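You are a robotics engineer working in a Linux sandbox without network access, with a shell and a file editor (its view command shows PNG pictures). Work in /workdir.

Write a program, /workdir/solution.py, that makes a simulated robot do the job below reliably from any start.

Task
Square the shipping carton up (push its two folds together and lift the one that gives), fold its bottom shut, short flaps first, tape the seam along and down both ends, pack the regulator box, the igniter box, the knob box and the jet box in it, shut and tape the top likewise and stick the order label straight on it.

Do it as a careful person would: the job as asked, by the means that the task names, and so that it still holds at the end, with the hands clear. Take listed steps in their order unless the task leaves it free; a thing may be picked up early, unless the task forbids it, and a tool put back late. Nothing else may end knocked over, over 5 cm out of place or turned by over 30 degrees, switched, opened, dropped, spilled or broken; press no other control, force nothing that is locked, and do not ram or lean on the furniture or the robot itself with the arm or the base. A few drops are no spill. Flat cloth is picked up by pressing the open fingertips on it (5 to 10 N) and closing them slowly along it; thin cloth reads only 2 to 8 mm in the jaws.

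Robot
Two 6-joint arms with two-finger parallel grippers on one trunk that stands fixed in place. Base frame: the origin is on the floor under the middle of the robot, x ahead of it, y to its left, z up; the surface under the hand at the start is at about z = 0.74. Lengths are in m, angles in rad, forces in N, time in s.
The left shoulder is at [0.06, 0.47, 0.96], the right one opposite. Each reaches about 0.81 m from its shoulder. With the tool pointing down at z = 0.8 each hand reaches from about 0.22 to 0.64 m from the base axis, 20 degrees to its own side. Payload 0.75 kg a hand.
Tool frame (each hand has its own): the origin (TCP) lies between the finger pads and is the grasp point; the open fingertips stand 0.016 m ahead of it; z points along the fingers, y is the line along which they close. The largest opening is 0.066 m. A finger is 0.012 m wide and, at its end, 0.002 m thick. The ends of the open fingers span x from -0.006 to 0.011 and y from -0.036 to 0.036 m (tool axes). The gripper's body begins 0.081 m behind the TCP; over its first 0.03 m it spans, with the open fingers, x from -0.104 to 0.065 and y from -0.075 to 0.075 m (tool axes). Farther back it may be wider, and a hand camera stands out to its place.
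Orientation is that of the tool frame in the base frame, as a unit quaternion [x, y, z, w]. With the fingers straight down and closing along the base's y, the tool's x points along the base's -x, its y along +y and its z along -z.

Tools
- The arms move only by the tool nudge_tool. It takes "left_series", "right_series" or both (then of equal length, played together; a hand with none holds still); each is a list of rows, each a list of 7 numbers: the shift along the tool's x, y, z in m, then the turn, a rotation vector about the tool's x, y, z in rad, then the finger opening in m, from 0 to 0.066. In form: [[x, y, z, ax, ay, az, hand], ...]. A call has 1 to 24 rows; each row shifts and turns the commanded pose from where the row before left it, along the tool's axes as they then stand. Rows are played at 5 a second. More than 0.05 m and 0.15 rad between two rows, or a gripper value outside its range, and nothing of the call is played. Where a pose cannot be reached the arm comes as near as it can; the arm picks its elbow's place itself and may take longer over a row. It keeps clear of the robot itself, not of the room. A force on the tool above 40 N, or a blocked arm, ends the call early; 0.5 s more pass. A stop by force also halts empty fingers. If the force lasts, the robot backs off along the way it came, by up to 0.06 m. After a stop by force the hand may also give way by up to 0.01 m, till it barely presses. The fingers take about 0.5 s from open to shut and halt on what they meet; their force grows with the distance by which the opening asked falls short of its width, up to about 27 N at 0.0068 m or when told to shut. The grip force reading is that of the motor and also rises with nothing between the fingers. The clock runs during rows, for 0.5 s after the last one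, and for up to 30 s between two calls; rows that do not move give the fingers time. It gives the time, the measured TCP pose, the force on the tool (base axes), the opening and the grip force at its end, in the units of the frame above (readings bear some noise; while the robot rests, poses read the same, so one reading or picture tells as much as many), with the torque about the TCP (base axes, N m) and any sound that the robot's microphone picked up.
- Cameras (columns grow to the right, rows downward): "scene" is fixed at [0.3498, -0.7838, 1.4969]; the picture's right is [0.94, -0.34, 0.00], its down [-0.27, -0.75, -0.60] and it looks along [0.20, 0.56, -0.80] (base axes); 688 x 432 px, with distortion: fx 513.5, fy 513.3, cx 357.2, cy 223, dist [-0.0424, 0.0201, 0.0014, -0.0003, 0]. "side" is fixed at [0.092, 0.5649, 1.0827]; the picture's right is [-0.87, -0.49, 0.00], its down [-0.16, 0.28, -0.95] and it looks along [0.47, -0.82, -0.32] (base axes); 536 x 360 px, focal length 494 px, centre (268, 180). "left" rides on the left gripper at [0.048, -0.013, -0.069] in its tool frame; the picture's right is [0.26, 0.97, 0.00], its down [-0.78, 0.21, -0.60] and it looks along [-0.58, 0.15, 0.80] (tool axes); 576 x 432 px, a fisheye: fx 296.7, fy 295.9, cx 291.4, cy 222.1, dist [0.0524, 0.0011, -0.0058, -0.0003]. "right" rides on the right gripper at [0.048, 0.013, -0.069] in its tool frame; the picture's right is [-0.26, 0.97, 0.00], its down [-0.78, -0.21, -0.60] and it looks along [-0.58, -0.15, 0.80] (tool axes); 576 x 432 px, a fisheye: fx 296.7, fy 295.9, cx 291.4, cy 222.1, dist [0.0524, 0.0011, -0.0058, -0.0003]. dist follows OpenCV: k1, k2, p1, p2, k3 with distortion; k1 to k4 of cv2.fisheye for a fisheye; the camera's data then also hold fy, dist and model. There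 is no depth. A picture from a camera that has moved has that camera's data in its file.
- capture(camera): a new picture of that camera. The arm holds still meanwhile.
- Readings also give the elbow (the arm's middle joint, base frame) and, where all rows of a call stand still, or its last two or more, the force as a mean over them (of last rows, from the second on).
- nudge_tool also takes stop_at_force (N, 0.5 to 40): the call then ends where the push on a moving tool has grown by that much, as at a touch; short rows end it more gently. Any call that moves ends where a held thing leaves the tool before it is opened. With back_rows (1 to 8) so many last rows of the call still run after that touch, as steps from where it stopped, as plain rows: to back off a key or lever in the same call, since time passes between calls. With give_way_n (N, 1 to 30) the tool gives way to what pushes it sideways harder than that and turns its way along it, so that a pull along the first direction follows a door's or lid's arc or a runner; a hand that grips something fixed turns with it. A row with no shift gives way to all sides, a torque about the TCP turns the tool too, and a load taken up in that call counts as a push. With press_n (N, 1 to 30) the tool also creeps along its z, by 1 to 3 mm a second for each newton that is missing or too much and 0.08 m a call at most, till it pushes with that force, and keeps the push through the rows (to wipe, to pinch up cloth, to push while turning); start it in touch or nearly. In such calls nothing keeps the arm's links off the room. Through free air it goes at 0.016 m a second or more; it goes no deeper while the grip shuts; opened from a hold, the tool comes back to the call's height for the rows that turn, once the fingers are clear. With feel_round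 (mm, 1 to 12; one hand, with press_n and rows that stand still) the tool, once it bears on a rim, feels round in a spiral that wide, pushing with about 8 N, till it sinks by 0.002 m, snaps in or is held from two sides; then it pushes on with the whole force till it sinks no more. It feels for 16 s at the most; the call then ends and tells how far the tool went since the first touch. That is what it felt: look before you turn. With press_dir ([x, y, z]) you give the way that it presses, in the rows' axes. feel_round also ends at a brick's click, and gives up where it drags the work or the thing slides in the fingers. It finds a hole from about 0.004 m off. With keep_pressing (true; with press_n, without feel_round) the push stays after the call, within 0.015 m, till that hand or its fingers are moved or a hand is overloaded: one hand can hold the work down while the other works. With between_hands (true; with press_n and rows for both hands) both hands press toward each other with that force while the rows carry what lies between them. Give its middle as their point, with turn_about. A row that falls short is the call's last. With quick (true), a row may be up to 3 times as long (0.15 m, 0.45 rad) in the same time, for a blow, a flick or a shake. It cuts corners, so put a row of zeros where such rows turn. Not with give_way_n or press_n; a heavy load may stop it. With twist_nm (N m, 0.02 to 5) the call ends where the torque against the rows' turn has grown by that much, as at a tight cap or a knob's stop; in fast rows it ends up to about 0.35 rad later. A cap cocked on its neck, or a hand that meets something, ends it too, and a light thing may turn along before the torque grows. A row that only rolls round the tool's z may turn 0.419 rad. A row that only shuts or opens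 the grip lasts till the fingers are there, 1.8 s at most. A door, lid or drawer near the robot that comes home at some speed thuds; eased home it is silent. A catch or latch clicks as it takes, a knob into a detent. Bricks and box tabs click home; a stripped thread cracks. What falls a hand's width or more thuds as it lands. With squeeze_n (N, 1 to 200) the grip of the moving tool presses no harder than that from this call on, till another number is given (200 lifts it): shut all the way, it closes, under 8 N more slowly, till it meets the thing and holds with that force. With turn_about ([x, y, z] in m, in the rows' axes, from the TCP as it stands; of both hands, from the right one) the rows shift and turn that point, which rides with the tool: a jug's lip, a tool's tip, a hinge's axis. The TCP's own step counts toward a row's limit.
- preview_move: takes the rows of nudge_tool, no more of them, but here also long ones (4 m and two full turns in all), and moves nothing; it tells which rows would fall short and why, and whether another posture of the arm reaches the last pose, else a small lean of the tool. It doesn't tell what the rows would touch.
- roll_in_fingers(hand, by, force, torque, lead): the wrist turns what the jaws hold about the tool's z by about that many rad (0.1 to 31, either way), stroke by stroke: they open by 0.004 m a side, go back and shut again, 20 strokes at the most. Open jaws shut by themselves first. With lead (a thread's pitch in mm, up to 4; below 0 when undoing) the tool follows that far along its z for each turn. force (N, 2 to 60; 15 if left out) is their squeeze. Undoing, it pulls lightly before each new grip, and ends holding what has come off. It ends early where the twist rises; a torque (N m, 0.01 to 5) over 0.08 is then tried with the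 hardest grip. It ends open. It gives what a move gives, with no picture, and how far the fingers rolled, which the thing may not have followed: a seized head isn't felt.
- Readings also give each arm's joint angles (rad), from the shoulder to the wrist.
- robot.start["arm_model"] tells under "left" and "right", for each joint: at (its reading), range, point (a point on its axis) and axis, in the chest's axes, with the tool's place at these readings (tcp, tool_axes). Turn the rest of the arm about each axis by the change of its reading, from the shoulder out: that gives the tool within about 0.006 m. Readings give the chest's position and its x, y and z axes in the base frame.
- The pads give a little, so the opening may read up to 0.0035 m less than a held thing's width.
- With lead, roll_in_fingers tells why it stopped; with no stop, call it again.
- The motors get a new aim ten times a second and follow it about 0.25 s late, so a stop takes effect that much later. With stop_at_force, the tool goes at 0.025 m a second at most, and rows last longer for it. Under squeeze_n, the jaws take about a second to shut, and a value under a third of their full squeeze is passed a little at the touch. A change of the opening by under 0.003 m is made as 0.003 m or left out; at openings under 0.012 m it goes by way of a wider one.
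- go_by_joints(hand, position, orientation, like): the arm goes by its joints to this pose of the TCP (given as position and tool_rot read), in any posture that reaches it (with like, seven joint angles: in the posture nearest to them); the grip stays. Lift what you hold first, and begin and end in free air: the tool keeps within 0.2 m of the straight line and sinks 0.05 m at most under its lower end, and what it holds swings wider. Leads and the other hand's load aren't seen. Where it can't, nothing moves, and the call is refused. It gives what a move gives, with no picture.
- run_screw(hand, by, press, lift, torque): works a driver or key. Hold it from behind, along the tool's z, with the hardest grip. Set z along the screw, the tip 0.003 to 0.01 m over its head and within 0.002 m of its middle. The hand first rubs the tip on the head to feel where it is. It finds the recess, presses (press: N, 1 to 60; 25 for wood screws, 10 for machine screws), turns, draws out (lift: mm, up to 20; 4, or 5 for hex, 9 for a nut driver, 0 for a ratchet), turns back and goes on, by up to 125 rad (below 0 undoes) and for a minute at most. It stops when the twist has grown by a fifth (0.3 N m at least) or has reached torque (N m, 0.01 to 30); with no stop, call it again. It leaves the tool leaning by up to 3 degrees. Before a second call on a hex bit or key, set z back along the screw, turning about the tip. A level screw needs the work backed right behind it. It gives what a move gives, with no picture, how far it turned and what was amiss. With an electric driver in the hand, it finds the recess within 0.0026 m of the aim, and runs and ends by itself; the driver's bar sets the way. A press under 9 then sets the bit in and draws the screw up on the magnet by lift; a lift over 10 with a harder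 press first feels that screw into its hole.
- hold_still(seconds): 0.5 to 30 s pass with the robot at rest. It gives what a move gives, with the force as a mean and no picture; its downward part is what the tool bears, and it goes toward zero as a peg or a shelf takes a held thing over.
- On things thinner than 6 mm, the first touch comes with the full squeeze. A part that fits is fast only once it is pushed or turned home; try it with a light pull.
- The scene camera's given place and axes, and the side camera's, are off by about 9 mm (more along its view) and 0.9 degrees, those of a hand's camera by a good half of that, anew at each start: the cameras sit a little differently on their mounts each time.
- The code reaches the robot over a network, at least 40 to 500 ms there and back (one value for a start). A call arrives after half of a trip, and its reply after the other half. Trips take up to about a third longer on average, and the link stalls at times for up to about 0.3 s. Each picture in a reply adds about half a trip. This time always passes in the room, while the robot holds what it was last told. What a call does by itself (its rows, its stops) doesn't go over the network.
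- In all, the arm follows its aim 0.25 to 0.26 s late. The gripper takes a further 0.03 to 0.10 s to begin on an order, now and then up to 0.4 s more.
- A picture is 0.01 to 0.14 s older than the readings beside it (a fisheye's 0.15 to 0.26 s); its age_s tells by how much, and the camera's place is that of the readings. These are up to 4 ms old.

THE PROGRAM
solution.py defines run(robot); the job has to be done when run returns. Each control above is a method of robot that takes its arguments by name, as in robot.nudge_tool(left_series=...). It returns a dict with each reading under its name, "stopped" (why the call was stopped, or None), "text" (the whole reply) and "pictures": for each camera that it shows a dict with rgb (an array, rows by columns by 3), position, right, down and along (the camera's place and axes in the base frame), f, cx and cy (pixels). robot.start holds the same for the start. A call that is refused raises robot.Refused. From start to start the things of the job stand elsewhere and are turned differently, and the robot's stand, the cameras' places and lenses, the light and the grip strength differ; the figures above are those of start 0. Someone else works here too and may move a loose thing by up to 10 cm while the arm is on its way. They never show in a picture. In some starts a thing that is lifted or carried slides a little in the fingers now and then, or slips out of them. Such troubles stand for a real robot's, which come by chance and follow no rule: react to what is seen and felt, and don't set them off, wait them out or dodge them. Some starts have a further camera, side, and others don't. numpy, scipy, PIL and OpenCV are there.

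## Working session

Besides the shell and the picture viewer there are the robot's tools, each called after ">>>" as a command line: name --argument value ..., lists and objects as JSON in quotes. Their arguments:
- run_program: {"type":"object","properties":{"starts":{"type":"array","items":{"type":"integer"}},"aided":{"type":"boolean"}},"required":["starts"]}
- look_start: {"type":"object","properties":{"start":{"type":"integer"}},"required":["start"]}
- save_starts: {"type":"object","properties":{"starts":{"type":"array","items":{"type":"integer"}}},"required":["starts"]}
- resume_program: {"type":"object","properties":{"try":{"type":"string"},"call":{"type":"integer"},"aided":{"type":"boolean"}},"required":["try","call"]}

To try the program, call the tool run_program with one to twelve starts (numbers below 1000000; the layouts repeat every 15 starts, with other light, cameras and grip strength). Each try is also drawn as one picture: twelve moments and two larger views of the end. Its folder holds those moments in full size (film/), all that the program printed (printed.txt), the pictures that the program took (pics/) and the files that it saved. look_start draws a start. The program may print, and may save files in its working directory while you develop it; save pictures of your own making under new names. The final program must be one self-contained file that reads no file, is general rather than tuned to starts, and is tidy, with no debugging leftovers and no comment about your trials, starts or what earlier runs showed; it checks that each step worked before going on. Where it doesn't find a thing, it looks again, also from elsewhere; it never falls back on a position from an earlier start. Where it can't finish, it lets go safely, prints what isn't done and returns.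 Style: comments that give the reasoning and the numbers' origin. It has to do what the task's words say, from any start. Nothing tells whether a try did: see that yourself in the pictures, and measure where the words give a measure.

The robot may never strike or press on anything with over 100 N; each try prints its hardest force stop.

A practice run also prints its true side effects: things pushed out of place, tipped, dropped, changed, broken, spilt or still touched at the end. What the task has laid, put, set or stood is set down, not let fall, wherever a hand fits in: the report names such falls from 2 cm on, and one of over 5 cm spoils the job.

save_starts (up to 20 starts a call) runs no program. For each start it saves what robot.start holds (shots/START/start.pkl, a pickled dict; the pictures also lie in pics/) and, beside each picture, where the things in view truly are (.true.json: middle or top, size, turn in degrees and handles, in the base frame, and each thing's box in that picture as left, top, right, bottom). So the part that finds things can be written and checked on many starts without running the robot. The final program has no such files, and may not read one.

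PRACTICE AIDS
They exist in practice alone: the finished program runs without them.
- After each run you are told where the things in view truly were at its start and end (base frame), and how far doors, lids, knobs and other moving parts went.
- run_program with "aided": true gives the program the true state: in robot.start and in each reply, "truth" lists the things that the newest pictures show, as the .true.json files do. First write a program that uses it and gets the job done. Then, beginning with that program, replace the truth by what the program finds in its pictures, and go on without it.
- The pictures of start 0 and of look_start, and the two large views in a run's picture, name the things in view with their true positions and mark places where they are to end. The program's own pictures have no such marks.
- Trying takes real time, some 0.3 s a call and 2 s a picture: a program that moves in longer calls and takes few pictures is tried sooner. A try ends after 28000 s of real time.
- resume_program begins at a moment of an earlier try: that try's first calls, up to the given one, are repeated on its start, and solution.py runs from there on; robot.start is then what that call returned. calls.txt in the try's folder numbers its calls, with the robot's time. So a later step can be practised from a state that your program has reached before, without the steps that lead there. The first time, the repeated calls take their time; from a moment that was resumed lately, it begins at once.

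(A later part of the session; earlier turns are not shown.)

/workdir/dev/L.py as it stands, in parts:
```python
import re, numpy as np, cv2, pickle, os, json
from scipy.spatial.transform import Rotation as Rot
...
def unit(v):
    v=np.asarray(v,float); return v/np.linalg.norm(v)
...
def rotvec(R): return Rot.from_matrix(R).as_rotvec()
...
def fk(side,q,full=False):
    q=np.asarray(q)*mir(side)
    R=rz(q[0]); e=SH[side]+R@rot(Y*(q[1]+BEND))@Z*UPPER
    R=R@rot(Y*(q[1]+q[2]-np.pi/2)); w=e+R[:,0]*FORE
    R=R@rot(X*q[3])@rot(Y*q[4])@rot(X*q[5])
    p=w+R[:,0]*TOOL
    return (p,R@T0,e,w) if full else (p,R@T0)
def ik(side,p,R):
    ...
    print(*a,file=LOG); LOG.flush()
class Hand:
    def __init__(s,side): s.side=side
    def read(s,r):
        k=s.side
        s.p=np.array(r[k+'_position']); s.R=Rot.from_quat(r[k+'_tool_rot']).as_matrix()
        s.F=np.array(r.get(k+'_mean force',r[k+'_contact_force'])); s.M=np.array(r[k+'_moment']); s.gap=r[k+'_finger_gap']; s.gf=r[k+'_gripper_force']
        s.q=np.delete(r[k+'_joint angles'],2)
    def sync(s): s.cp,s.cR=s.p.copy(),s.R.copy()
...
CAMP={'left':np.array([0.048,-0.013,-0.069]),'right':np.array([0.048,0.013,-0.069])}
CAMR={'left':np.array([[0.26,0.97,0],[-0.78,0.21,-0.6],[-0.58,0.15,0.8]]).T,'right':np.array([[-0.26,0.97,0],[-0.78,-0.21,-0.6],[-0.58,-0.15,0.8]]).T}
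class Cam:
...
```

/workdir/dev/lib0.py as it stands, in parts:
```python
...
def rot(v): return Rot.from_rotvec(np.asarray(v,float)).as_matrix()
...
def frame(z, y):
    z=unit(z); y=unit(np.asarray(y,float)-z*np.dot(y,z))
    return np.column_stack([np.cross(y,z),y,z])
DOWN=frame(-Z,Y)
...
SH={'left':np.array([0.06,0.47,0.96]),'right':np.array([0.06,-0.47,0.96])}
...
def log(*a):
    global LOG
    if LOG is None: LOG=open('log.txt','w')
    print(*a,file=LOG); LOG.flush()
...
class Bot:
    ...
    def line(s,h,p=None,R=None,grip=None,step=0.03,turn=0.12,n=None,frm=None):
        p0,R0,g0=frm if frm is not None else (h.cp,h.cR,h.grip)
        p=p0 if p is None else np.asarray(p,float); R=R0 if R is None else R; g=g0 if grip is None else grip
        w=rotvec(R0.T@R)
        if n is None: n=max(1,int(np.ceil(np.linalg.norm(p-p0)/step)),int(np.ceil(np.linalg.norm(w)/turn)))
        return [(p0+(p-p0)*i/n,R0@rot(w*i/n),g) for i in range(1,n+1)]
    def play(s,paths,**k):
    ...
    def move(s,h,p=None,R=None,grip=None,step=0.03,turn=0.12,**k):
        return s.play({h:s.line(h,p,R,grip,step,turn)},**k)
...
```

>>> run_program --starts '[8]'

```text
start 8: the program ran to its end; ended at 166 s after 104 calls; force stops 0; side effects: none; picture: runs/009_start8/film.png
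truly, at the start (base frame, m): shipping carton middle [0.439, -0.166, 0.742], turned -84.0 degrees; regulator box middle [0.401, 0.112, 0.759], turned -75.0 degrees; shipping carton inside top [0.395, -0.171, 0.828], turned -84.0 degrees; igniter box middle [0.501, 0.209, 0.755], turned 177.0 degrees; knob box middle [0.501, 0.091, 0.759], turned -97.0 degrees; jet box middle [0.434, 0.291, 0.753], turned -87.0 degrees; order label middle [0.668, 0.168, 0.815], turned -108.0 degrees; shipping carton left wall middle [0.436, -0.132, 0.749], turned to 2.0 degrees (shut 90.0, open 0.0); shipping carton left bottom flap middle [0.346, -0.14, 0.749], turned to 0.0 degrees (shut 90.0, open 0.0); shipping carton front bottom flap middle [0.346, -0.176, 0.742], turned to 0.0 degrees (shut 90.0, open 0.0); shipping carton left top flap middle [0.525, -0.123, 0.749], turned to 0.0 degrees (shut 90.0, open 0.0); shipping carton back wall middle [0.456, -0.336, 0.752], turned to 178.0 degrees (shut 90.0, open 0.0); shipping carton front top flap middle [0.532, -0.157, 0.742], turned to 0.0 degrees (shut 90.0, open 0.0); shipping carton back bottom flap middle [0.363, -0.345, 0.752], turned to 0.0 degrees (shut 90.0, open 0.0); shipping carton right wall middle [0.459, -0.371, 0.745], turned to 2.0 degrees (shut 90.0, open 0.0); shipping carton right bottom flap middle [0.37, -0.379, 0.745], turned to -0.0 degrees (shut 90.0, open 0.0)
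truly, at the end (base frame, m): shipping carton middle [0.439, -0.166, 0.742], turned -84.0 degrees; regulator box middle [0.401, 0.112, 0.759], turned -75.0 degrees; shipping carton inside top [0.395, -0.171, 0.828], turned -84.0 degrees; igniter box middle [0.501, 0.209, 0.755], turned 177.0 degrees; knob box middle [0.501, 0.091, 0.759], turned -97.0 degrees; jet box middle [0.434, 0.291, 0.753], turned -87.0 degrees; order label middle [0.668, 0.168, 0.815], turned -108.0 degrees; shipping carton back bottom flap middle [0.363, -0.345, 0.752], turned to 0.0 degrees (shut 90.0, open 0.0); shipping carton right bottom flap middle [0.37, -0.379, 0.745], turned to -0.0 degrees (shut 90.0, open 0.0); shipping carton back wall middle [0.456, -0.336, 0.752], turned to 178.0 degrees (shut 90.0, open 0.0); shipping carton front bottom flap middle [0.346, -0.176, 0.742], turned to 0.0 degrees (shut 90.0, open 0.0); shipping carton right wall middle [0.459, -0.371, 0.745], turned to 2.0 degrees (shut 90.0, open 0.0); shipping carton left bottom flap middle [0.346, -0.14, 0.749], turned to 0.0 degrees (shut 90.0, open 0.0); brass thumb nut middle [0.354, 0.493, 0.761], turned -90.0 degrees; shipping carton left wall middle [0.436, -0.132, 0.749], turned to 2.0 degrees (shut 90.0, open 0.0); brass thumb nut middle [0.41, 0.493, 0.761], turned -90.0 degrees
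truly, parts that move: shipping carton left wall turns from 90 (shut) to 0 (open) degrees: 2 at the start, 2 to 2 on the way, 2 at the end; shipping carton left bottom flap turns from 90 (shut) to 0 (open) degrees: 0 at the start, 0 to 0 on the way, 0 at the end; shipping carton front bottom flap turns from 90 (shut) to 0 (open) degrees: 0 at the start, 0 to 0 on the way, 0 at the end; shipping carton left top flap turns from 90 (shut) to 0 (open) degrees: 0 at the start, 0 to 0 on the way, 0 at the end; shipping carton back wall turns from 90 (shut) to 0 (open) degrees: 178 at the start, 178 to 178 on the way, 178 at the end; shipping carton front top flap turns from 90 (shut) to 0 (open) degrees: 0 at the start, 0 to 0 on the way, 0 at the end; shipping carton back bottom flap turns from 90 (shut) to 0 (open) degrees: 0 at the start, 0 to 0 on the way, 0 at the end; shipping carton right wall turns from 90 (shut) to 0 (open) degrees: 2 at the start, 2 to 2 on the way, 2 at the end
```

```bash
cd /workdir/dev; cat lib0.py cam0.py lib1.py > L.py; cd ../runs; cd $(ls | tail -1); cat > /tmp/t.py <<'E'
import sys,glob; sys.path.insert(0,'/workdir/dev')
from L import *
rec=pickle.load(open('rec.pkl','rb'))
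def jac(side,q):
    p,R=fk(side,q); J=np.zeros((6,6))
    for i in range(6):
        d=q.copy(); d[i]+=1e-5; p1,R1=fk(side,d); J[:3,i]=(p1-p)/1e-5; J[3:,i]=rotvec(R1@R.T)/1e-5
    return J
for k in range(6):
    A=[]
    for side,cp,cR,q0,q,F,M,p in rec[k*16:k*16+16]:
        s=ik(side,cp,cR)
        if not s: continue
        qc=min(s,key=lambda x:np.abs(x-q).sum())
        A.append((np.degrees(q-qc),np.degrees(q-q0),jac(side,q).T@np.r_[F,M],q))
    A=np.array(A); print(side,len(A),A[:,3].mean(0).round(2))
    for j in range(6):
        up=A[:,1,j]>0.5; dn=A[:,1,j]<-0.5
        f=lambda m,i:f"{A[m,i,j].mean():5.2f}±{A[m,i,j].std():4.2f}" if m.any() else '-'
        print('  j',j,'+:',f(up,0),'tau',f(up,2),' -:',f(dn,0),'tau',f(dn,2))
E
python3 /tmp/t.py
```

```text
left 16 [ 0.59  0.24  1.83  0.01  1.09 -0.  ]
  j 0 +: -0.27±0.08 tau  0.01±0.15  -:  0.13±0.09 tau  0.05±0.23
  j 1 +: -0.71±0.06 tau  0.43±0.15  -:  1.10±0.13 tau  0.21±0.52
  j 2 +: -0.27±0.16 tau -1.83±0.39  -:  0.52±0.20 tau  1.73±0.50
  j 3 +:  0.20±0.16 tau -0.06±0.13  -:  0.63±0.16 tau  0.04±0.07
  j 4 +: -0.20±0.24 tau  0.52±0.85  -:  0.28±0.25 tau -0.51±0.92
  j 5 +: -0.48±0.20 tau -0.02±0.02  -: -0.11±0.16 tau -0.01±0.03
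left 16 [ 0.84  0.56  1.35  0.02  0.9  -0.04]
  j 0 +: -0.19±0.05 tau -0.12±0.37  -:  0.10±0.08 tau -0.05±0.19
  j 1 +: -0.66±0.09 tau  0.43±0.51  -:  1.67±0.15 tau  0.16±0.33
  j 2 +: -0.46±0.18 tau -1.72±0.71  -:  0.50±0.20 tau  2.14±0.37
  j 3 +: -0.05±0.23 tau -0.08±0.09  -:  0.34±0.09 tau  0.03±0.08
  j 4 +: -0.11±0.21 tau  0.91±1.00  -:  0.45±0.21 tau -0.39±1.25
  j 5 +: -0.44±0.18 tau -0.01±0.05  -:  0.10±0.16 tau  0.01±0.03
left 16 [ 0.94  0.7   1.28 -0.01  0.24 -0.  ]
  j 0 +: -0.16±0.07 tau -0.19±0.58  -:  0.25±0.04 tau  0.40±0.44
  j 1 +: -0.49±0.05 tau -0.61±0.79  -:  1.98±0.09 tau  1.13±0.20
  j 2 +: -0.62±0.18 tau -0.94±0.41  -:  0.28±0.27 tau  1.38±0.50
  j 3 +: -3.10±1.11 tau -0.02±0.03  -:  0.11±1.29 tau -0.00±0.04
  j 4 +:  0.13±0.35 tau  0.73±0.29  -:  0.64±0.19 tau -0.29±0.52
  j 5 +: -0.30±1.31 tau  0.01±0.03  -:  2.53±1.16 tau -0.02±0.03
right 16 [ 0.61  0.23  1.82 -0.02  1.1   0.03]
  j 0 +: -0.18±0.07 tau -0.12±0.17  -:  0.16±0.08 tau  0.07±0.21
  j 1 +: -0.86±0.10 tau  0.36±0.19  -:  1.29±0.13 tau  0.41±0.53
  j 2 +: -0.39±0.13 tau -1.66±0.29  -:  0.50±0.14 tau  1.55±0.47
  j 3 +: -0.15±0.19 tau -0.02±0.11  -:  0.28±0.15 tau  0.04±0.09
  j 4 +: -0.20±0.18 tau  0.67±0.46  -:  0.23±0.22 tau -0.66±0.50
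  j 5 +: -0.22±0.19 tau -0.01±0.02  -:  0.21±0.23 tau  0.01±0.03
right 16 [0.87 0.56 1.34 0.   0.91 0.01]
  j 0 +: -0.13±0.11 tau -0.25±0.28  -:  0.21±0.04 tau  0.14±0.42
  j 1 +: -0.54±0.20 tau  0.73±0.44  -:  2.03±0.19 tau  0.26±0.74
  j 2 +: -0.75±0.15 tau -2.19±0.43  -:  0.30±0.35 tau  2.24±0.52
  j 3 +: -0.58±0.11 tau -0.05±0.13  -: -0.12±0.21 tau -0.03±0.13
  j 4 +: -0.03±0.30 tau  1.34±0.51  -:  0.72±0.23 tau -0.97±1.03
  j 5 +:  0.05±0.36 tau -0.00±0.03  -:  0.46±0.16 tau  0.00±0.02
right 16 [ 0.96  0.69  1.32 -0.1   0.19  0.12]
  j 0 +: -0.13±0.08 tau -0.33±0.56  -:  0.17±0.05 tau  0.46±0.69
  j 1 +: -0.31±0.09 tau -0.35±0.50  -:  2.25±0.09 tau  1.65±0.87
  j 2 +: -0.78±0.21 tau -0.95±0.44  -:  0.18±0.13 tau  1.58±0.38
  j 3 +: -2.94±2.59 tau -0.02±0.04  -:  5.82±16.45 tau  0.01±0.03
  j 4 +:  0.19±0.25 tau  0.58±0.58  -:  1.01±0.13 tau -0.18±0.45
  j 5 +: -4.41±16.23 tau  0.02±0.03  -:  2.56±2.53 tau -0.02±0.02
```

```bash
cd /workdir/dev; cat >> lib1.py <<'E'
def near(h,p,R,q0=None):
    q0=h.q if q0 is None else q0
    s=ik(h.side,np.asarray(p,float),R)
    return min(s,key=lambda q:np.abs(q-q0).sum()) if s else None
def band(h,q):
    """(error when rising, error when falling) per joint: reading minus command"""
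    p,R,e,w=fk(h.side,q,True); r=lambda a:np.hypot(*(a-SH[h.side])[:2]); load=(r(p)+r(w))/2; fo=load-r(e)
    mid=np.array([0,0.2+3.2*(load-0.39),-0.1,0,0.15,0]); half=np.array([0.17,1.0+1.4*(load-0.39),0.45,0.2,0.25,0.22])
    return np.radians(np.array([mid-half,mid+half]))
def comp(h,path):
    if not hasattr(h,'trim'): h.trim=np.zeros((2,6)); h.way=np.zeros(6,int)
    q=h.q.copy(); out=[]; p0,R0=h.cp,h.cR
    for p,R,g in path:
        qd=near(h,p,R,q)
        if qd is None: log('unreachable',p); pc,Rc=p,R
        else:
            d=qd-q; m=np.abs(d)>0.0015; h.way=np.where(m,(d<0).astype(int),h.way); q=np.where(m,qd,q)
            e=(band(h,qd)+h.trim)[h.way,np.arange(6)]; h.qd=qd
            pc,Rc=fk(h.side,qd-e)
        s=np.linalg.norm(pc-p0)
        if s>0.049: pc=p0+(pc-p0)*0.049/s
        w=rotvec(R0.T@Rc); s=np.linalg.norm(w)
        if s>0.148: Rc=R0@rot(w*0.148/s)
        out.append((pc,Rc,g)); p0,R0=pc,Rc
    return out
def go(b,goals,step=0.02,turn=0.09,learn=True,**k):
    n=max(len(b.line(h,*v,step=step,turn=turn,frm=(h.p,h.R,h.grip))) for h,v in goals.items())
    q0={h:h.q.copy() for h in goals}
    r=b.play({h:comp(h,b.line(h,*v,n=n,frm=(h.p,h.R,h.grip))+[(np.asarray(v[0],float),v[1],h.grip if v[2] is None else v[2])]) for h,v in goals.items()},**k)
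    for h,v in goals.items():
        log('      miss',h.side[0],((h.p-v[0])*1000).round(1),np.degrees(rotvec(h.R@v[1].T)).round(1))
        if learn and not r['stopped']:
            for j in range(6):
                if abs(h.q[j]-q0[h][j])>0.01 and (j not in(3,5) or abs(h.q[4])>0.4): h.trim[h.way[j],j]+=0.5*np.clip(h.q[j]-h.qd[j],-0.01,0.01)
    return r
E
cat > e5.py <<'E'
def run(robot):
    b=Bot(robot); rng=np.random.default_rng(0); h=b.R
    for i in range(10):
        go(b,{h:(np.array([0.45,-0.3,0.9])+rng.uniform(-1,1,3)*[0.08,0.15,0.05],DOWN,None)})
    P=np.array([0.58,-0.42,0.78]); t=0.4; Q=frame(-Z*np.cos(t)+X*np.sin(t),Y); P=np.array([0.62,-0.33,0.78])
    go(b,{h:(P+Z*0.05,Q,0.0)}); go(b,{h:(P,Q,0.0)})
    b.move(h,h.cp-Z*0.04,step=0.003,stop_at_force=4)
    b.move(h,h.cp-Z*0.008)
    for i in range(3): b.move(h,h.cp+X*0.005)
    b.move(h,h.cp-Z*0.005); b.move(h,h.cp-Z*0.005)
    for i in range(2): b.move(h,h.cp+X*0.005)
    b.move(h,h.cp+Z*0.04); go(b,{h:(P,Q,0.0)})
    b.play({h:b.line(h,n=10)},press_n=4,press_dir=list(h.cR.T@-Z)); log(b.last['text'][-300:])
    b.move(h,h.cp+X*0.02,step=0.004,press_n=4,press_dir=list(h.cR.T@-Z))
    b.move(h,h.cp-X*0.02,step=0.004,press_n=4,press_dir=list(h.cR.T@-Z))
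    b.move(h); b.move(h,h.cp+Z*0.04); b.move(h,h.cp-Z*0.02)
E
./mk lib0.py cam0.py lib1.py e5.py
```

```text
(no output)
```

>>> run_program --starts '[8]'

```text
start 8: the program ran to its end; ended at 50 s after 29 calls; force stops 0; side effects: none; picture: runs/010_start8/film.png
truly, at the start (base frame, m): shipping carton middle [0.439, -0.166, 0.742], turned -84.0 degrees; regulator box middle [0.401, 0.112, 0.759], turned -75.0 degrees; shipping carton inside top [0.395, -0.171, 0.828], turned -84.0 degrees; igniter box middle [0.501, 0.209, 0.755], turned 177.0 degrees; knob box middle [0.501, 0.091, 0.759], turned -97.0 degrees; jet box middle [0.434, 0.291, 0.753], turned -87.0 degrees; order label middle [0.668, 0.168, 0.815], turned -108.0 degrees; shipping carton left wall middle [0.436, -0.132, 0.749], turned to 2.0 degrees (shut 90.0, open 0.0); shipping carton left bottom flap middle [0.346, -0.14, 0.749], turned to 0.0 degrees (shut 90.0, open 0.0); shipping carton front bottom flap middle [0.346, -0.176, 0.742], turned to 0.0 degrees (shut 90.0, open 0.0); shipping carton left top flap middle [0.525, -0.123, 0.749], turned to 0.0 degrees (shut 90.0, open 0.0); shipping carton back wall middle [0.456, -0.336, 0.752], turned to 178.0 degrees (shut 90.0, open 0.0); shipping carton front top flap middle [0.532, -0.157, 0.742], turned to 0.0 degrees (shut 90.0, open 0.0); shipping carton back bottom flap middle [0.363, -0.345, 0.752], turned to 0.0 degrees (shut 90.0, open 0.0); shipping carton right wall middle [0.459, -0.371, 0.745], turned to 2.0 degrees (shut 90.0, open 0.0); shipping carton right bottom flap middle [0.37, -0.379, 0.745], turned to -0.0 degrees (shut 90.0, open 0.0)
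truly, at the end (base frame, m): shipping carton middle [0.439, -0.166, 0.742], turned -84.0 degrees; regulator box middle [0.401, 0.112, 0.759], turned -75.0 degrees; shipping carton inside top [0.395, -0.171, 0.828], turned -84.0 degrees; igniter box middle [0.501, 0.209, 0.755], turned 177.0 degrees; knob box middle [0.501, 0.091, 0.759], turned -97.0 degrees; jet box middle [0.434, 0.291, 0.753], turned -87.0 degrees; order label middle [0.668, 0.168, 0.815], turned -108.0 degrees; shipping carton back top flap middle [0.549, -0.326, 0.752], turned to 0.0 degrees (shut 90.0, open 0.0); shipping carton right top flap middle [0.549, -0.362, 0.745], turned to -0.0 degrees (shut 90.0, open 0.0); shipping carton back wall middle [0.456, -0.336, 0.752], turned to 178.0 degrees (shut 90.0, open 0.0); shipping carton right wall middle [0.459, -0.371, 0.745], turned to 2.0 degrees (shut 90.0, open 0.0); shipping carton front top flap middle [0.532, -0.157, 0.742], turned to 0.0 degrees (shut 90.0, open 0.0); shipping carton left top flap middle [0.525, -0.123, 0.749], turned to 0.0 degrees (shut 90.0, open 0.0); leaflet middle [0.82, -0.169, 0.873], turned -100.0 degrees; red tape gun middle [0.61, -0.595, 0.769], turned 18.0 degrees; shipping carton right bottom flap middle [0.37, -0.379, 0.745], turned to -0.0 degrees (shut 90.0, open 0.0)
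truly, parts that move: shipping carton left wall turns from 90 (shut) to 0 (open) degrees: 2 at the start, 2 to 2 on the way, 2 at the end; shipping carton left bottom flap turns from 90 (shut) to 0 (open) degrees: 0 at the start, 0 to 0 on the way, 0 at the end; shipping carton front bottom flap turns from 90 (shut) to 0 (open) degrees: 0 at the start, 0 to 0 on the way, 0 at the end; shipping carton left top flap turns from 90 (shut) to 0 (open) degrees: 0 at the start, 0 to 0 on the way, 0 at the end; shipping carton back wall turns from 90 (shut) to 0 (open) degrees: 178 at the start, 178 to 178 on the way, 178 at the end; shipping carton front top flap turns from 90 (shut) to 0 (open) degrees: 0 at the start, 0 to 0 on the way, 0 at the end; shipping carton back bottom flap turns from 90 (shut) to 0 (open) degrees: 0 at the start, 0 to 0 on the way, 0 at the end; shipping carton right wall turns from 90 (shut) to 0 (open) degrees: 2 at the start, 2 to 2 on the way, 2 at the end
```

```bash
cd /workdir/dev; ./lg miss | head -12 | tr '\n' ';'; echo; ./lg "" 260 | tail -n +23
```

```text
 miss r [-1.4 0.9 -1.4] [0.3 0.1 -0.1]; miss r [-1.2 -1.1 -0.1] [-0.1 -0.1 0.1]; miss r [-0.3 -0.2 0.8] [0.1 -0.2 -0.1]; miss r [0.1 1.1 1.4] [0.5 0 0]; miss r [-2.8 0 -3.4] [0.8 0.6 -0.1]; miss r [0.9 0.2 0.9] [0.1 0 0]; miss r [0.8 1.9 -0.5] [0.3 -0.1 -0.2]; miss r [-0.1 1.4 -0.1] [0.1 0.1 0]; miss r [-0.3 1.3 -2.3] [0.3 0.3 -0.2]; miss r [-0.3 0.9 -0] [0.2 -0.2 -0.3]; miss r [-1.1 3.2 -0.2] [0.7 0.5 0]; miss r [0.1 1.8 0.6] [0.3 -0.2 0.1];
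12 r p [0.62 -0.328 0.781] e [2 4 7] [1 -0 -0] F [3 1 2] g 0.0 24
 miss r [0.1 1.8 0.6] [0.3 -0.2 0.1]
13 r p [0.619 -0.328 0.758] e [1 3 25] [1 -0 -0] F [-3 -0 3] g 0.0 24 stopped in row 10 (right hand): the force on the tool changed by as much as was asked; the commanded pose now lies on the row's li
14 r p [0.62 -0.328 0.758] e [2 3 8] [1 -1 -0] F [-6 -1 4] g 0.0 24
15 r p [0.624 -0.327 0.758] e [1 5 8] [1 -1 -0] F [-10 -2 4] g 0.0 25
16 r p [0.629 -0.326 0.758] e [1 6 8] [1 -1 0] F [-9 -3 2] g 0.0 25
17 r p [0.634 -0.326 0.758] e [1 6 8] [1 -1 0] F [-8 -2 4] g 0.0 25
18 r p [0.635 -0.326 0.758] e [2 6 13] [1 -1 0] F [-12 -4 9] g 0.0 25
19 r p [0.635 -0.326 0.758] e [2 6 18] [1 -1 -0] F [-21 -5 17] g 0.0 24
20 r p [0.64 -0.324 0.758] e [2 7 18] [1 -1 0] F [-26 -5 23] g 0.0 25
21 r p [0.645 -0.323 0.758] e [2 8 18] [1 -1 0] F [-12 -2 7] g 0.0 24
22 r p [0.64 -0.328 0.763] e [-3 4 -17] [0 1 -0] F [7 1 -5] g 0.0 25
23 r p [0.623 -0.327 0.784] e [-2 1 -14] [0 1 -0] F [8 2 -4] g 0.0 25
 miss r [2.7 2.6 3.9] [0.4 -1 0.3]
24 r p [0.629 -0.326 0.778] e [4 3 -20] [1 -1 -0] F [3 1 0] g 0.0 24
right_gripper_force: 24.5
right_joint angles: [0.284, 0.791, 0.0, 1.388, -0.213, 0.531, 0.445]
right_elbow: [0.3049, -0.3979, 1.1289]
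right joints allow a turn about the tool's z of: [2.618, -3.491]
chest position: [-0.0, 0.0001, 0.96]
chest axes: [[1.0, 0.0, 0.0], [0.0, 1.0, 0.0], [0.0, 0.0, 1.0]]
25 r p [0.646 -0.323 0.758] e [1 5 -40] [1 -1 -0] F [-10 -1 3] g 0.0 25
26 r p [0.636 -0.325 0.758] e [12 3 -40] [1 -2 -0] F [13 2 5] g 0.0 25
27 r p [0.636 -0.325 0.758] e [11 3 -40] [1 -2 -0] F [14 3 5] g 0.0 24
28 r p [0.624 -0.328 0.773] e [-1 1 -65] [1 1 -0] F [8 2 -4] g 0.0 25
29 r p [0.629 -0.326 0.776] e [4 3 -43] [1 -1 -0] F [2 0 2] g 0.0 25
```

```bash
cd /workdir/dev; python3 - <<'E'
s=open('lib0.py').read()
s=s[:s.index('class Hand:')]+s[s.index("CAMP={"):]
open('lib0.py','w').write(s)
E
cat > lib1.py <<'E'
OPEN=0.066
TIP=np.array([0,0,0.016])
def band(side,q):
    p,R,e,w=fk(side,q,True); r=lambda a:np.hypot(*(a-SH[side])[:2]); load=(r(p)+r(w))/2
    mid=np.array([0,0.2+3.2*(load-0.39),-0.1,0,0.15,0]); half=np.array([0.17,1.0+1.4*(load-0.39),0.45,0.2,0.25,0.22])
    return np.radians(np.array([mid-half,mid+half]))
def between(a,b,step=0.02,turn=0.09,n=None):
    (p0,R0),(p,R)=a,b; p=np.asarray(p,float); w=rotvec(R0.T@R)
    if n is None: n=max(1,int(np.ceil(np.linalg.norm(p-p0)/step)),int(np.ceil(np.linalg.norm(w)/turn)))
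    return [(p0+(p-p0)*i/n,R0@rot(w*i/n)) for i in range(1,n+1)]
class Hand:
    def __init__(s,side): s.side=side; s.way=np.zeros(6,int); s.grip=OPEN
    def read(s,r):
        k=s.side
        s.p=np.array(r[k+'_position']); s.R=Rot.from_quat(r[k+'_tool_rot']).as_matrix()
        s.F=np.array(r.get(k+'_mean force',r[k+'_contact_force'])); s.M=np.array(r[k+'_moment']); s.gap=r[k+'_finger_gap']; s.gf=r[k+'_gripper_force']
        s.q=np.delete(r[k+'_joint angles'],2); q=s.near(s.p,s.R,s.q)
        if q is not None and np.abs(q-s.q).max()<0.01: s.q=q
    def near(s,p,R,q0=None):
        q0=s.q if q0 is None else q0
        c=ik(s.side,np.asarray(p,float),R)
        return min(c,key=lambda q:np.abs(q-q0).sum()) if c else None
    def here(s): s.dp,s.dR,s.qd=s.p.copy(),s.R.copy(),s.q.copy()
    def sync(s): s.cp,s.cR=s.p.copy(),s.R.copy(); s.here()
    def settle(s,q0):
        """after a move in free air: joints that moved lie at the edge of their friction band"""
        qc=s.near(s.cp,s.cR); B=band(s.side,s.q)
        if qc is not None:
            e=np.clip(s.q-qc,B[0],B[1]); edge=B[s.way,np.arange(6)]
            e=np.where((s.q-q0)*(1-2*s.way)>0.006,edge,e)
            s.cp,s.cR=fk(s.side,s.q-e)
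        s.here()
    def commands(s,path):
        out=[]; p0,R0=s.cp,s.cR
        for p,R in path:
            qd=s.near(p,R,s.qd)
            if qd is None: log('UNREACHABLE',s.side,p); pc,Rc=p,R
            else:
                if np.abs(qd-s.qd).max()>0.6: log('JUMP',s.side,qd,s.qd)
                d=qd-s.qd; m=np.abs(d)>0.0015; s.way=np.where(m,(d<0).astype(int),s.way); s.qd=np.where(m,qd,s.qd)
                pc,Rc=fk(s.side,qd-band(s.side,qd)[s.way,np.arange(6)])
            n=np.linalg.norm(pc-p0)
            if n>0.049: pc=p0+(pc-p0)*0.049/n
            w=rotvec(R0.T@Rc); n=np.linalg.norm(w)
            if n>0.148: Rc=R0@rot(w*0.148/n)
            out.append((pc,Rc)); p0,R0=pc,Rc
        s.dp,s.dR=np.asarray(p,float),R
        return out
class Bot:
    def __init__(s,robot):
        s.robot=robot; s.n=0; s.L=Hand('left'); s.R=Hand('right'); s.truth={}; s.mem={}
        r=robot.start
        if 'left_position' not in r: r=robot.hold_still(seconds=0.5); s.n+=1
        s.take(r)
        for h in (s.L,s.R): h.sync()
    def take(s,r):
        if 'left_position' in r: s.L.read(r); s.R.read(r)
        if 'truth' in r: s.truth={t['name'].replace('shipping carton ','').replace('shipping ',''):t for t in r['truth']}
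        s.last=r
    def call(s,name,**k):
        r=getattr(s.robot,name)(**k); s.n+=1; s.take(r); return r
    def snap(s,cam): return Cam(s.call('capture',camera=cam)['pictures'][cam])
    def follow(s,paths,free=(),**k):
        """paths: {hand: [(p,R),...]}; hands in 'free' touch nothing"""
        n=max(len(v) for v in paths.values())+1
        cmd={h:h.commands(v+[v[-1]]*(n-len(v))) for h,v in paths.items()}
        q0={h:h.q.copy() for h in paths}
        for i in range(0,n,24):
            a={}; ends={}; m=min(24,n-i)
            for h in (s.L,s.R):
                p0,R0=h.cp,h.cR; rows=[]
                for p,R in (cmd[h][i:i+24] if h in cmd else [(p0,R0)]*m):
                    rows.append([*map(float,R0.T@(p-p0)),*map(float,rotvec(R0.T@R)),float(h.grip)] if h in cmd else [0.]*6+[float(h.grip)]); p0,R0=p,R
                a[h.side+'_series']=rows; ends[h]=(h.cp,p0,R0)
            r=s.call('nudge_tool',**a,**k)
            for h in paths: h.cp,h.cR=ends[h][1:]
            extra=[l[:150] for l in r['text'].split('\n') if not l.startswith(('left_','right_','chest','clock','left joints','right joints','stops so'))]
            if r['stopped']: break
        for h in paths: log(s.n,h.side[0],h.p.round(3),'miss',((h.p-h.dp)*1000).round(),np.degrees(rotvec(h.R@h.dR.T)).round(),'F',h.F.round(),'g',round(h.gap*1000,1),*extra); extra=[]
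        if r['stopped']:
            for h in (s.L,s.R):
                if "row's line" in r['text']:
                    if h not in cmd: continue
                    j=min(int(re.search(r'in row (\d+)',r['text']).group(1))-1+i,n-1)
                    p0=ends[h][0] if j==i else cmd[h][j-1][0]; d=cmd[h][j][0]-p0
                    h.cp=p0+d*((h.p-p0)@d)/(d@d) if d@d>1e-10 else p0; h.cR=cmd[h][j][1]; h.here()
                else: h.sync()
        else:
            for h in free: h.settle(q0[h])
        return r
    def go(s,goals,step=0.02,turn=0.09,fix=0,touch=(),tol=0.002,**k):
        """goals {hand:(p,R)}; hands in 'touch' are in contact"""
        for it in range(fix+1):
            if it and all(np.linalg.norm(h.p-g[0])<tol for h,g in goals.items() if h not in touch): break
            n=max(len(between((h.dp,h.dR),g,step,turn)) for h,g in goals.items())
            r=s.follow({h:between((h.dp,h.dR),g,n=n) for h,g in goals.items()},[h for h in goals if h not in touch],**k)
            if r['stopped']: break
        return r
    def shift(s,h,d,touch=False,**k): return s.go({h:(h.dp+d,h.dR)},touch=[h] if touch else (),**k)
    def jaws(s,grips,rows=3,**k):
        for h,g in grips.items(): h.grip=g
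        r=s.call('nudge_tool',**{h.side+'_series':[[0.]*6+[float(h.grip)]]*rows for h in (s.L,s.R)},**k)
        log(s.n,'jaws',*[(h.side[0],round(h.gap*1000,1),h.gf) for h in grips],r['stopped'] or '')
    def joints(s,h,p,R,like=None):
        k={}; q0=h.q.copy()
        if like is not None: k['like']=[float(v) for v in np.insert(like,2,0)]
        r=s.call('go_by_joints',hand=h.side,position=[float(v) for v in p],orientation=[float(v) for v in Rot.from_matrix(R).as_quat()],**k)
        h.cp,h.cR=np.array(p,float),R; h.here(); h.way=(h.q<q0).astype(int)
        log(s.n,'joints',h.side,h.p,h.q,r['stopped'])
        return r
    def save(s,name):
        d={k:v for k,v in s.__dict__.items() if k not in('robot','last')}
        pickle.dump(dict(d,L=s.L.__dict__,R=s.R.__dict__),open(f'state_{name}.pkl','wb')); log('SAVED',name,'call',s.n)
    def load(s,run,name):
        d=pickle.load(open(glob.glob(f'/workdir/runs/{run}*/state_{name}.pkl')[0],'rb'))
        s.L.__dict__.update(d.pop('L')); s.R.__dict__.update(d.pop('R')); d['n']+=s.n; s.__dict__.update(d)
def cstate(b,tag=''):
    t=b.truth; c=t.get('carton')
    s=' '.join(f"{''.join(w[0] for w in k.split())}={v['now']:.0f}" for k,v in sorted(t.items()) if 'now' in v and abs(v['now'])>1.5 and k not in('back wall',))
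    log('   >>',tag,c and (c['centre'],c['yaw'],c['tilt']),s)
def aim(side,cam,target,up):
    al=unit(np.array(target)-cam); dn=unit(-np.array(up,float)+al*np.dot(up,al))
    C=np.column_stack([np.cross(dn,al),dn,al]); U,_,V=np.linalg.svd(CAMR[side]); R=C@(U@V).T
    return np.array(cam)-R@CAMP[side],R
def at(P,R,t): return (np.asarray(P,float)-R@np.asarray(t,float),R)
E
sed -i 's/^import re, numpy/import glob, re, numpy/' lib0.py
cat lib0.py cam0.py lib1.py > L.py
cat > e3.py <<'E'
def run(robot):
    b=Bot(robot); L,R=b.L,b.R
    c=b.truth['carton']; a=np.radians(c['yaw']); u=np.array([np.cos(a),np.sin(a),0]); v=np.cross(Z,u); O=np.array([*c['centre'][:2],0.74])
    b.mem.update(u=u,v=v,O=O)
    def RL(t): t=np.radians(t); return frame(-Z*np.cos(t)+u*np.sin(t),-u)
    def RR(t): t=np.radians(t); return frame(-Z*np.cos(t)-u*np.sin(t),-u)
    PL=O-u*0.14; PR=O+u*0.305
    gl=lambda P,t,g=0.066:at(P,RL(t),[0,g/2+0.001,0.016])
    gr=lambda P,t,g=0.0:at(P,RR(t),[0,-g/2,0.016])
    R.grip=0
    b.go({L:gl(PL+Z*0.12,30),R:gr(PR+Z*0.12,5)},step=0.03)
    b.go({L:gl(PL+Z*0.012,30),R:gr(PR+Z*0.012,5)},fix=1)
    b.go({L:gl(PL-Z*0.003,30),R:gr(PR+Z*0.002,5)},touch=[L,R],step=0.004)
    b.save('a')
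    for i in range(12):
        b.go({L:(L.dp+u*0.004,L.dR),R:(R.dp-u*0.005,R.dR)},touch=[L,R]); cstate(b)
        if i==4: b.snap('left'); b.snap('right')
        if b.last['stopped']: break
    b.snap('left'); b.snap('right')
E
./mk lib0.py cam0.py lib1.py e3.py
```

```text
(no output)
```

>>> run_program --starts '[8]' --aided true

```text
start 8: the program ran to its end; ended at 18 s after 17 calls; force stops 1, the hardest at 40 N; side effects: spares is still touched; spares back is still touched; picture: runs/011_start8/film.png
truly, at the start (base frame, m): shipping carton middle [0.439, -0.166, 0.742], turned -84.0 degrees; regulator box middle [0.401, 0.112, 0.759], turned -75.0 degrees; shipping carton inside top [0.395, -0.171, 0.828], turned -84.0 degrees; igniter box middle [0.501, 0.209, 0.755], turned 177.0 degrees; knob box middle [0.501, 0.091, 0.759], turned -97.0 degrees; jet box middle [0.434, 0.291, 0.753], turned -87.0 degrees; order label middle [0.668, 0.168, 0.815], turned -108.0 degrees; shipping carton left wall middle [0.436, -0.132, 0.749], turned to 2.0 degrees (shut 90.0, open 0.0); shipping carton left bottom flap middle [0.346, -0.14, 0.749], turned to 0.0 degrees (shut 90.0, open 0.0); shipping carton front bottom flap middle [0.346, -0.176, 0.742], turned to 0.0 degrees (shut 90.0, open 0.0); shipping carton left top flap middle [0.525, -0.123, 0.749], turned to 0.0 degrees (shut 90.0, open 0.0); shipping carton back wall middle [0.456, -0.336, 0.752], turned to 178.0 degrees (shut 90.0, open 0.0); shipping carton front top flap middle [0.532, -0.157, 0.742], turned to 0.0 degrees (shut 90.0, open 0.0); shipping carton back bottom flap middle [0.363, -0.345, 0.752], turned to 0.0 degrees (shut 90.0, open 0.0); shipping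 carton right wall middle [0.459, -0.371, 0.745], turned to 2.0 degrees (shut 90.0, open 0.0); shipping carton right bottom flap middle [0.37, -0.379, 0.745], turned to -0.0 degrees (shut 90.0, open 0.0)
truly, at the end (base frame, m): shipping carton middle [0.448, -0.165, 0.742], turned -86.0 degrees; regulator box middle [0.401, 0.112, 0.759], turned -75.0 degrees; shipping carton inside top [0.404, -0.168, 0.828], turned -86.0 degrees; igniter box middle [0.501, 0.209, 0.755], turned 177.0 degrees; knob box middle [0.501, 0.091, 0.759], turned -97.0 degrees; jet box middle [0.434, 0.291, 0.753], turned -87.0 degrees; order label middle [0.668, 0.168, 0.815], turned -108.0 degrees; shipping carton left wall middle [0.446, -0.13, 0.749], turned to 2.0 degrees (shut 90.0, open 0.0); shipping carton left top flap middle [0.535, -0.124, 0.749], turned to 0.0 degrees (shut 90.0, open 0.0); shipping carton left bottom flap middle [0.356, -0.136, 0.749], turned to 0.0 degrees (shut 90.0, open 0.0); shipping carton back wall middle [0.46, -0.335, 0.752], turned to 178.0 degrees (shut 90.0, open 0.0); shipping carton right bottom flap middle [0.372, -0.376, 0.745], turned to -0.0 degrees (shut 90.0, open 0.0); shipping carton front top flap middle [0.542, -0.159, 0.742], turned to 0.0 degrees (shut 90.0, open 0.0); shipping carton front bottom flap middle [0.354, -0.172, 0.742], turned to 0.0 degrees (shut 90.0, open 0.0); shipping carton back top flap middle [0.553, -0.328, 0.752], turned to 0.0 degrees (shut 90.0, open 0.0); shipping carton back bottom flap middle [0.366, -0.341, 0.752], turned to 0.0 degrees (shut 90.0, open 0.0)
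truly, parts that move: shipping carton left wall turns from 90 (shut) to 0 (open) degrees: 2 at the start, 2 to 2.1 on the way, 2 at the end; shipping carton left bottom flap turns from 90 (shut) to 0 (open) degrees: 0 at the start, 0 to 0 on the way, 0 at the end; shipping carton front bottom flap turns from 90 (shut) to 0 (open) degrees: 0 at the start, 0 to 0 on the way, 0 at the end; shipping carton left top flap turns from 90 (shut) to 0 (open) degrees: 0 at the start, 0 to 0 on the way, 0 at the end; shipping carton back wall turns from 90 (shut) to 0 (open) degrees: 178 at the start, 177.9 to 178 on the way, 178 at the end; shipping carton front top flap turns from 90 (shut) to 0 (open) degrees: 0 at the start, 0 to 0 on the way, 0 at the end; shipping carton back bottom flap turns from 90 (shut) to 0 (open) degrees: 0 at the start, 0 to 0 on the way, 0 at the end; shipping carton right wall turns from 90 (shut) to 0 (open) degrees: 2 at the start, 2 to 2.1 on the way, 2 at the end
```

```bash
cd /workdir/dev; ./lg | tail -40
```

```text
1 l [0.427 -0.048 0.891] miss [0 0 0] [0 -0 -0] F [-6 6 0] g 66.1
1 r [0.469 -0.469 0.874] miss [-2 1 -2] [1 0 -0] F [-6 1 0] g 0.0
2 l [0.427 -0.046 0.78] miss [0 2 -3] [1 0 0] F [-1 0 2] g 66.1
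2 r [0.47 -0.47 0.767] miss [-2 1 -1] [0 1 0] F [-1 0 3] g 0.0
3 l [0.427 -0.048 0.784] miss [1 -0 2] [-0 -0 -0] F [5 -7 -3] g 66.1
3 r [0.472 -0.47 0.768] miss [1 1 -0] [-0 -0 -0] F [6 0 -3] g 0.0
4 l [0.428 -0.05 0.771] miss [1 -2 3] [-1 -0 0] F [-4 6 3] g 66.1
4 r [0.47 -0.471 0.758] miss [-2 0 -0] [-0 -0 0] F [-2 0 2] g 0.0
SAVED a call 4
5 l [0.429 -0.052 0.771] miss [2 -0 3] [-0 -0 0] F [-7 10 4] g 66.1
5 r [0.47 -0.465 0.757] miss [-1 1 -1] [0 -0 0] F [1 1 -4] g 0.0
 >> ([0.439, -0.166, 0.742], -84.0, 0) lw=2 rw=2
6 l [0.429 -0.056 0.771] miss [1 -0 3] [-0 -0 0] F [-7 9 3] g 66.1
6 r [0.47 -0.461 0.757] miss [-0 0 -1] [0 -0 0] F [5 -1 -4] g 0.0
 >> ([0.439, -0.166, 0.742], -84.0, 0) lw=2 rw=2
7 l [0.429 -0.06 0.771] miss [1 -0 3] [-0 -0 -0] F [-6 8 2] g 66.1
7 r [0.47 -0.456 0.758] miss [0 -0 -0] [0 -0 0] F [4 -1 -4] g 0.0
 >> ([0.439, -0.161, 0.742], -84.0, 0) lw=2 rw=2
8 l [0.431 -0.062 0.771] miss [2 2 3] [0 -0 0] F [-10 14 6] g 66.1
8 r [0.47 -0.456 0.758] miss [1 -5 -0] [-0 -0 -0] F [7 -5 -4] g 0.0
 >> ([0.44, -0.161, 0.742], -85.0, 0) lw=2 rw=2
9 l [0.432 -0.063 0.771] miss [4 5 3] [0 -0 0] F [-11 19 7] g 66.1
9 r [0.469 -0.458 0.758] miss [1 -12 0] [-1 -0 -0] F [5 -10 -3] g 0.0
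 >> ([0.441, -0.162, 0.742], -85.0, 0) lw=2 rw=2
12 l [0.436 -0.064 0.771] miss [7 8 3] [1 0 1] F [-13 24 10] g 66.1
12 r [0.47 -0.459 0.758] miss [2 -18 -0] [-1 -0 -0] F [7 -15 -3] g 0.0
 >> ([0.443, -0.163, 0.742], -85.0, 0) lw=2 rw=2
13 l [0.439 -0.065 0.771] miss [9 11 3] [1 0 1] F [-12 27 11] g 66.1
13 r [0.47 -0.46 0.758] miss [2 -24 0] [-1 -0 -1] F [6 -19 -4] g 0.0
 >> ([0.445, -0.164, 0.742], -85.0, 0) lw=2 rw=2
14 l [0.442 -0.066 0.77] miss [12 14 3] [1 0 1] F [-15 34 13] g 66.1
14 r [0.47 -0.46 0.758] miss [3 -29 0] [-2 -1 -1] F [6 -23 -3] g 0.0
 >> ([0.447, -0.164, 0.742], -86.0, 0) lw=2 rw=2
15 l [0.443 -0.066 0.77] miss [13 18 2] [2 0 1] F [6 -6 4] g 65.7 stopped in row 2 (left hand): the force on the tool passed its limit at 40 N (the readings are from after the stop); the commanded pos
15 r [0.47 -0.461 0.758] miss [3 -35 0] [-2 -1 -1] F [-0 -0 -0] g 0.0
 >> ([0.448, -0.165, 0.742], -86.0, 0) lw=2 rw=2
```

```bash
cd /workdir/dev; cat > e3b.py <<'E'
def run(robot):
    b=Bot(robot); b.load('011','a'); L,R=b.L,b.R; u=b.mem['u']
    b.go({L:(L.dp+u*0.016,L.dR),R:(R.dp-u*0.015,R.dR)},touch=[L,R],step=0.004)
    b.go({R:(R.dp-u*0.03,R.dR)},touch=[R],step=0.004); cstate(b); log(L.p,L.F)
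    for i in range(8):
        b.go({R:(R.dp+Z*0.006-u*0.001,R.dR)},touch=[R],step=0.003); cstate(b); log(L.p,L.F)
        if b.last['stopped']: break
    b.snap('left'); b.snap('right')
E
./mk lib0.py cam0.py lib1.py e3b.py
```

```text
(no output)
```

>>> resume_program --try "011_start8" --call 4 --aided true

```text
start 8: the program ran to its end; ended at 24 s after 12 calls; force stops 0; side effects: spares is still touched; spares back is still touched; picture: runs/012_start8/film.png
truly, at the start (base frame, m): shipping carton middle [0.439, -0.166, 0.742], turned -84.0 degrees; regulator box middle [0.401, 0.112, 0.759], turned -75.0 degrees; shipping carton inside top [0.395, -0.171, 0.828], turned -84.0 degrees; igniter box middle [0.501, 0.209, 0.755], turned 177.0 degrees; knob box middle [0.501, 0.091, 0.759], turned -97.0 degrees; jet box middle [0.434, 0.291, 0.753], turned -87.0 degrees; order label middle [0.668, 0.168, 0.815], turned -108.0 degrees; shipping carton left wall middle [0.436, -0.132, 0.749], turned to 2.0 degrees (shut 90.0, open 0.0); shipping carton left bottom flap middle [0.346, -0.14, 0.749], turned to 0.0 degrees (shut 90.0, open 0.0); shipping carton front bottom flap middle [0.346, -0.176, 0.742], turned to 0.0 degrees (shut 90.0, open 0.0); shipping carton left top flap middle [0.525, -0.123, 0.749], turned to 0.0 degrees (shut 90.0, open 0.0); shipping carton back wall middle [0.456, -0.336, 0.752], turned to 178.0 degrees (shut 90.0, open 0.0); shipping carton front top flap middle [0.532, -0.157, 0.742], turned to 0.0 degrees (shut 90.0, open 0.0); shipping carton back bottom flap middle [0.363, -0.345, 0.752], turned to 0.0 degrees (shut 90.0, open 0.0); shipping carton right wall middle [0.459, -0.371, 0.745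], turned to 2.0 degrees (shut 90.0, open 0.0); shipping carton right bottom flap middle [0.37, -0.379, 0.745], turned to -0.0 degrees (shut 90.0, open 0.0)
truly, at the end (base frame, m): shipping carton middle [0.444, -0.156, 0.742], turned -85.0 degrees; regulator box middle [0.401, 0.112, 0.759], turned -75.0 degrees; shipping carton inside top [0.399, -0.16, 0.828], turned -85.0 degrees; igniter box middle [0.501, 0.209, 0.755], turned 177.0 degrees; knob box middle [0.501, 0.091, 0.759], turned -97.0 degrees; jet box middle [0.434, 0.291, 0.753], turned -87.0 degrees; order label middle [0.668, 0.168, 0.815], turned -108.0 degrees; shipping carton left wall middle [0.44, -0.115, 0.776], turned to 20.8 degrees (shut 90.0, open 0.0); shipping carton right wall middle [0.462, -0.356, 0.772], turned to 20.8 degrees (shut 90.0, open 0.0); shipping carton left top flap middle [0.529, -0.107, 0.776], turned to 0.0 degrees (shut 90.0, open 0.0); shipping carton left bottom flap middle [0.35, -0.124, 0.776], turned to 0.0 degrees (shut 90.0, open 0.0); shipping carton back wall middle [0.458, -0.314, 0.806], turned to 159.2 degrees (shut 90.0, open 0.0); shipping carton right top flap middle [0.552, -0.347, 0.772], turned to -0.0 degrees (shut 90.0, open 0.0); shipping carton right bottom flap middle [0.372, -0.364, 0.772], turned to -0.0 degrees (shut 90.0, open 0.0); shipping carton front top flap middle [0.537, -0.148, 0.742], turned to 0.0 degrees (shut 90.0, open 0.0); shipping carton front bottom flap middle [0.35, -0.165, 0.742], turned to 0.0 degrees (shut 90.0, open 0.0)
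truly, parts that move: shipping carton left wall turns from 90 (shut) to 0 (open) degrees: 2 at the start, 2 to 20.8 on the way, 20.8 at the end; shipping carton left bottom flap turns from 90 (shut) to 0 (open) degrees: 0 at the start, 0 to 0 on the way, 0 at the end; shipping carton front bottom flap turns from 90 (shut) to 0 (open) degrees: 0 at the start, 0 to 0 on the way, 0 at the end; shipping carton left top flap turns from 90 (shut) to 0 (open) degrees: 0 at the start, 0 to 0 on the way, 0 at the end; shipping carton back wall turns from 90 (shut) to 0 (open) degrees: 178 at the start, 159.2 to 178 on the way, 159.2 at the end; shipping carton front top flap turns from 90 (shut) to 0 (open) degrees: 0 at the start, 0 to 0 on the way, 0 at the end; shipping carton back bottom flap turns from 90 (shut) to 0 (open) degrees: 0 at the start, 0 to 0 on the way, 0 at the end; shipping carton right wall turns from 90 (shut) to 0 (open) degrees: 2 at the start, 2 to 20.8 on the way, 20.8 at the end
```

```bash
cd /workdir/dev; ./lg | tail -40
```

```text
5 l [0.43 -0.063 0.771] miss [1 1 3] [-0 -0 -0] F [-8 11 4] g 66.1
5 r [0.47 -0.458 0.757] miss [0 -2 -1] [-0 -0 0] F [6 -3 -4] g 0.0
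6 r [0.469 -0.454 0.758] miss [3 -28 0] [-2 -1 -1] F [7 -22 -3] g 0.0
 >> ([0.441, -0.158, 0.742], -85.0, 0) lw=2 rw=2
[0.4332 -0.0593 0.771] [-9.1 17 13.3]
7 r [0.467 -0.453 0.763] miss [1 -28 -1] [-2 -0 -0] F [5 -22 -3] g 0.0
 >> ([0.441, -0.157, 0.742], -85.0, 0) lw=4 rw=4
[0.4345 -0.0582 0.7707] [-7.3 17.4 10.9]
8 r [0.467 -0.452 0.77] miss [1 -28 -0] [-2 -0 -1] F [3 -21 -3] g 0.0
 >> ([0.442, -0.157, 0.742], -85.0, 0) lw=6 rw=6
[0.435 -0.0578 0.7707] [-6.9 17.5 11.4]
9 r [0.467 -0.451 0.776] miss [1 -28 0] [-2 -0 -1] F [3 -21 -3] g 0.0
 >> ([0.442, -0.157, 0.742], -85.0, 0) lw=8 rw=8
[0.4354 -0.0577 0.7706] [-7.7 16.7 10.5]
10 r [0.467 -0.45 0.783] miss [1 -28 1] [-2 -0 -0] F [3 -21 -1] g 0.0
 >> ([0.442, -0.157, 0.742], -85.0, 0) lw=11 rw=11
[0.4355 -0.0576 0.7706] [-6.4 17.2 11.2]
11 r [0.471 -0.447 0.792] miss [5 -26 4] [-2 -1 -0] F [-0 -20 -1] g 0.0
 >> ([0.443, -0.156, 0.742], -85.0, 0) lw=14 rw=14
[0.4357 -0.0574 0.7706] [-5.9 16.5 11.8]
12 r [0.472 -0.446 0.798] miss [6 -26 4] [-2 -1 -1] F [1 -19 -1] g 0.0
 >> ([0.444, -0.156, 0.742], -85.0, 0) lw=16 rw=16
[0.4358 -0.0574 0.7706] [-5.9 16.5 10.9]
13 r [0.471 -0.443 0.805] miss [6 -24 5] [-2 -1 -0] F [2 -18 0] g 0.0
 >> ([0.444, -0.156, 0.742], -85.0, 0) lw=18 rw=18
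[0.4359 -0.0574 0.7706] [-5.7 15.5 10.9]
14 r [0.471 -0.441 0.812] miss [6 -23 6] [-2 -1 -0] F [-0 -16 0] g 0.0
 >> ([0.444, -0.156, 0.742], -85.0, 0) lw=21 rw=21
[0.4359 -0.0574 0.7706] [-4.8 16 10.1]
```

```bash
cd /workdir/dev; cat > e3b.py <<'E'
def run(robot):
    b=Bot(robot); b.load('011','a'); L,R=b.L,b.R; u=b.mem['u']
    def RL(t): t=np.radians(t); return frame(-Z*np.cos(t)+u*np.sin(t),-u)
    b.go({L:(L.dp+u*0.016,L.dR),R:(R.dp-u*0.015,R.dR)},touch=[L,R],step=0.004)
    b.go({R:(R.dp-u*0.03,R.dR)},touch=[R],step=0.004)
    P0=R.p.copy(); PL=L.dp+L.dR@[0,0.034,0.016]
    def arc(t,sq):
        t=np.radians(t); return (P0+0.17*(u*(np.cos(t)-1)+Z*(np.sin(t)-np.sin(np.radians(2))))-u*sq,R.dR)
    b.follow({R:[arc(t,0.028-0.001*max(0,t-8)) for t in np.arange(3,25,1.0)]}); cstate(b)
    for g,t in ((0.055,33),(0.044,36),(0.033,40),(0.022,44),(0.011,48),(0.0,52)):
        L.grip=g; b.go({L:at(PL,RL(t),[0,g/2+0.001,0.016])},touch=[L],step=0.003)
    cstate(b); b.save('b')
    for t0 in (25,45,65,80):
        b.follow({R:[arc(t,0.008) for t in np.arange(t0,t0+(20 if t0<60 else 15)+0.1,2.0)]}); cstate(b)
    b.snap('scene'); b.snap('side'); b.save('c')
    b.follow({R:[arc(t,0.0) for t in np.arange(95,50,-3.0)]}); cstate(b)
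    b.shift(R,u*0.03+Z*0.03); cstate(b)
    b.call('hold_still',seconds=10); cstate(b); b.snap('scene');
E
./mk lib0.py cam0.py lib1.py e3b.py
```

```text
(no output)
```

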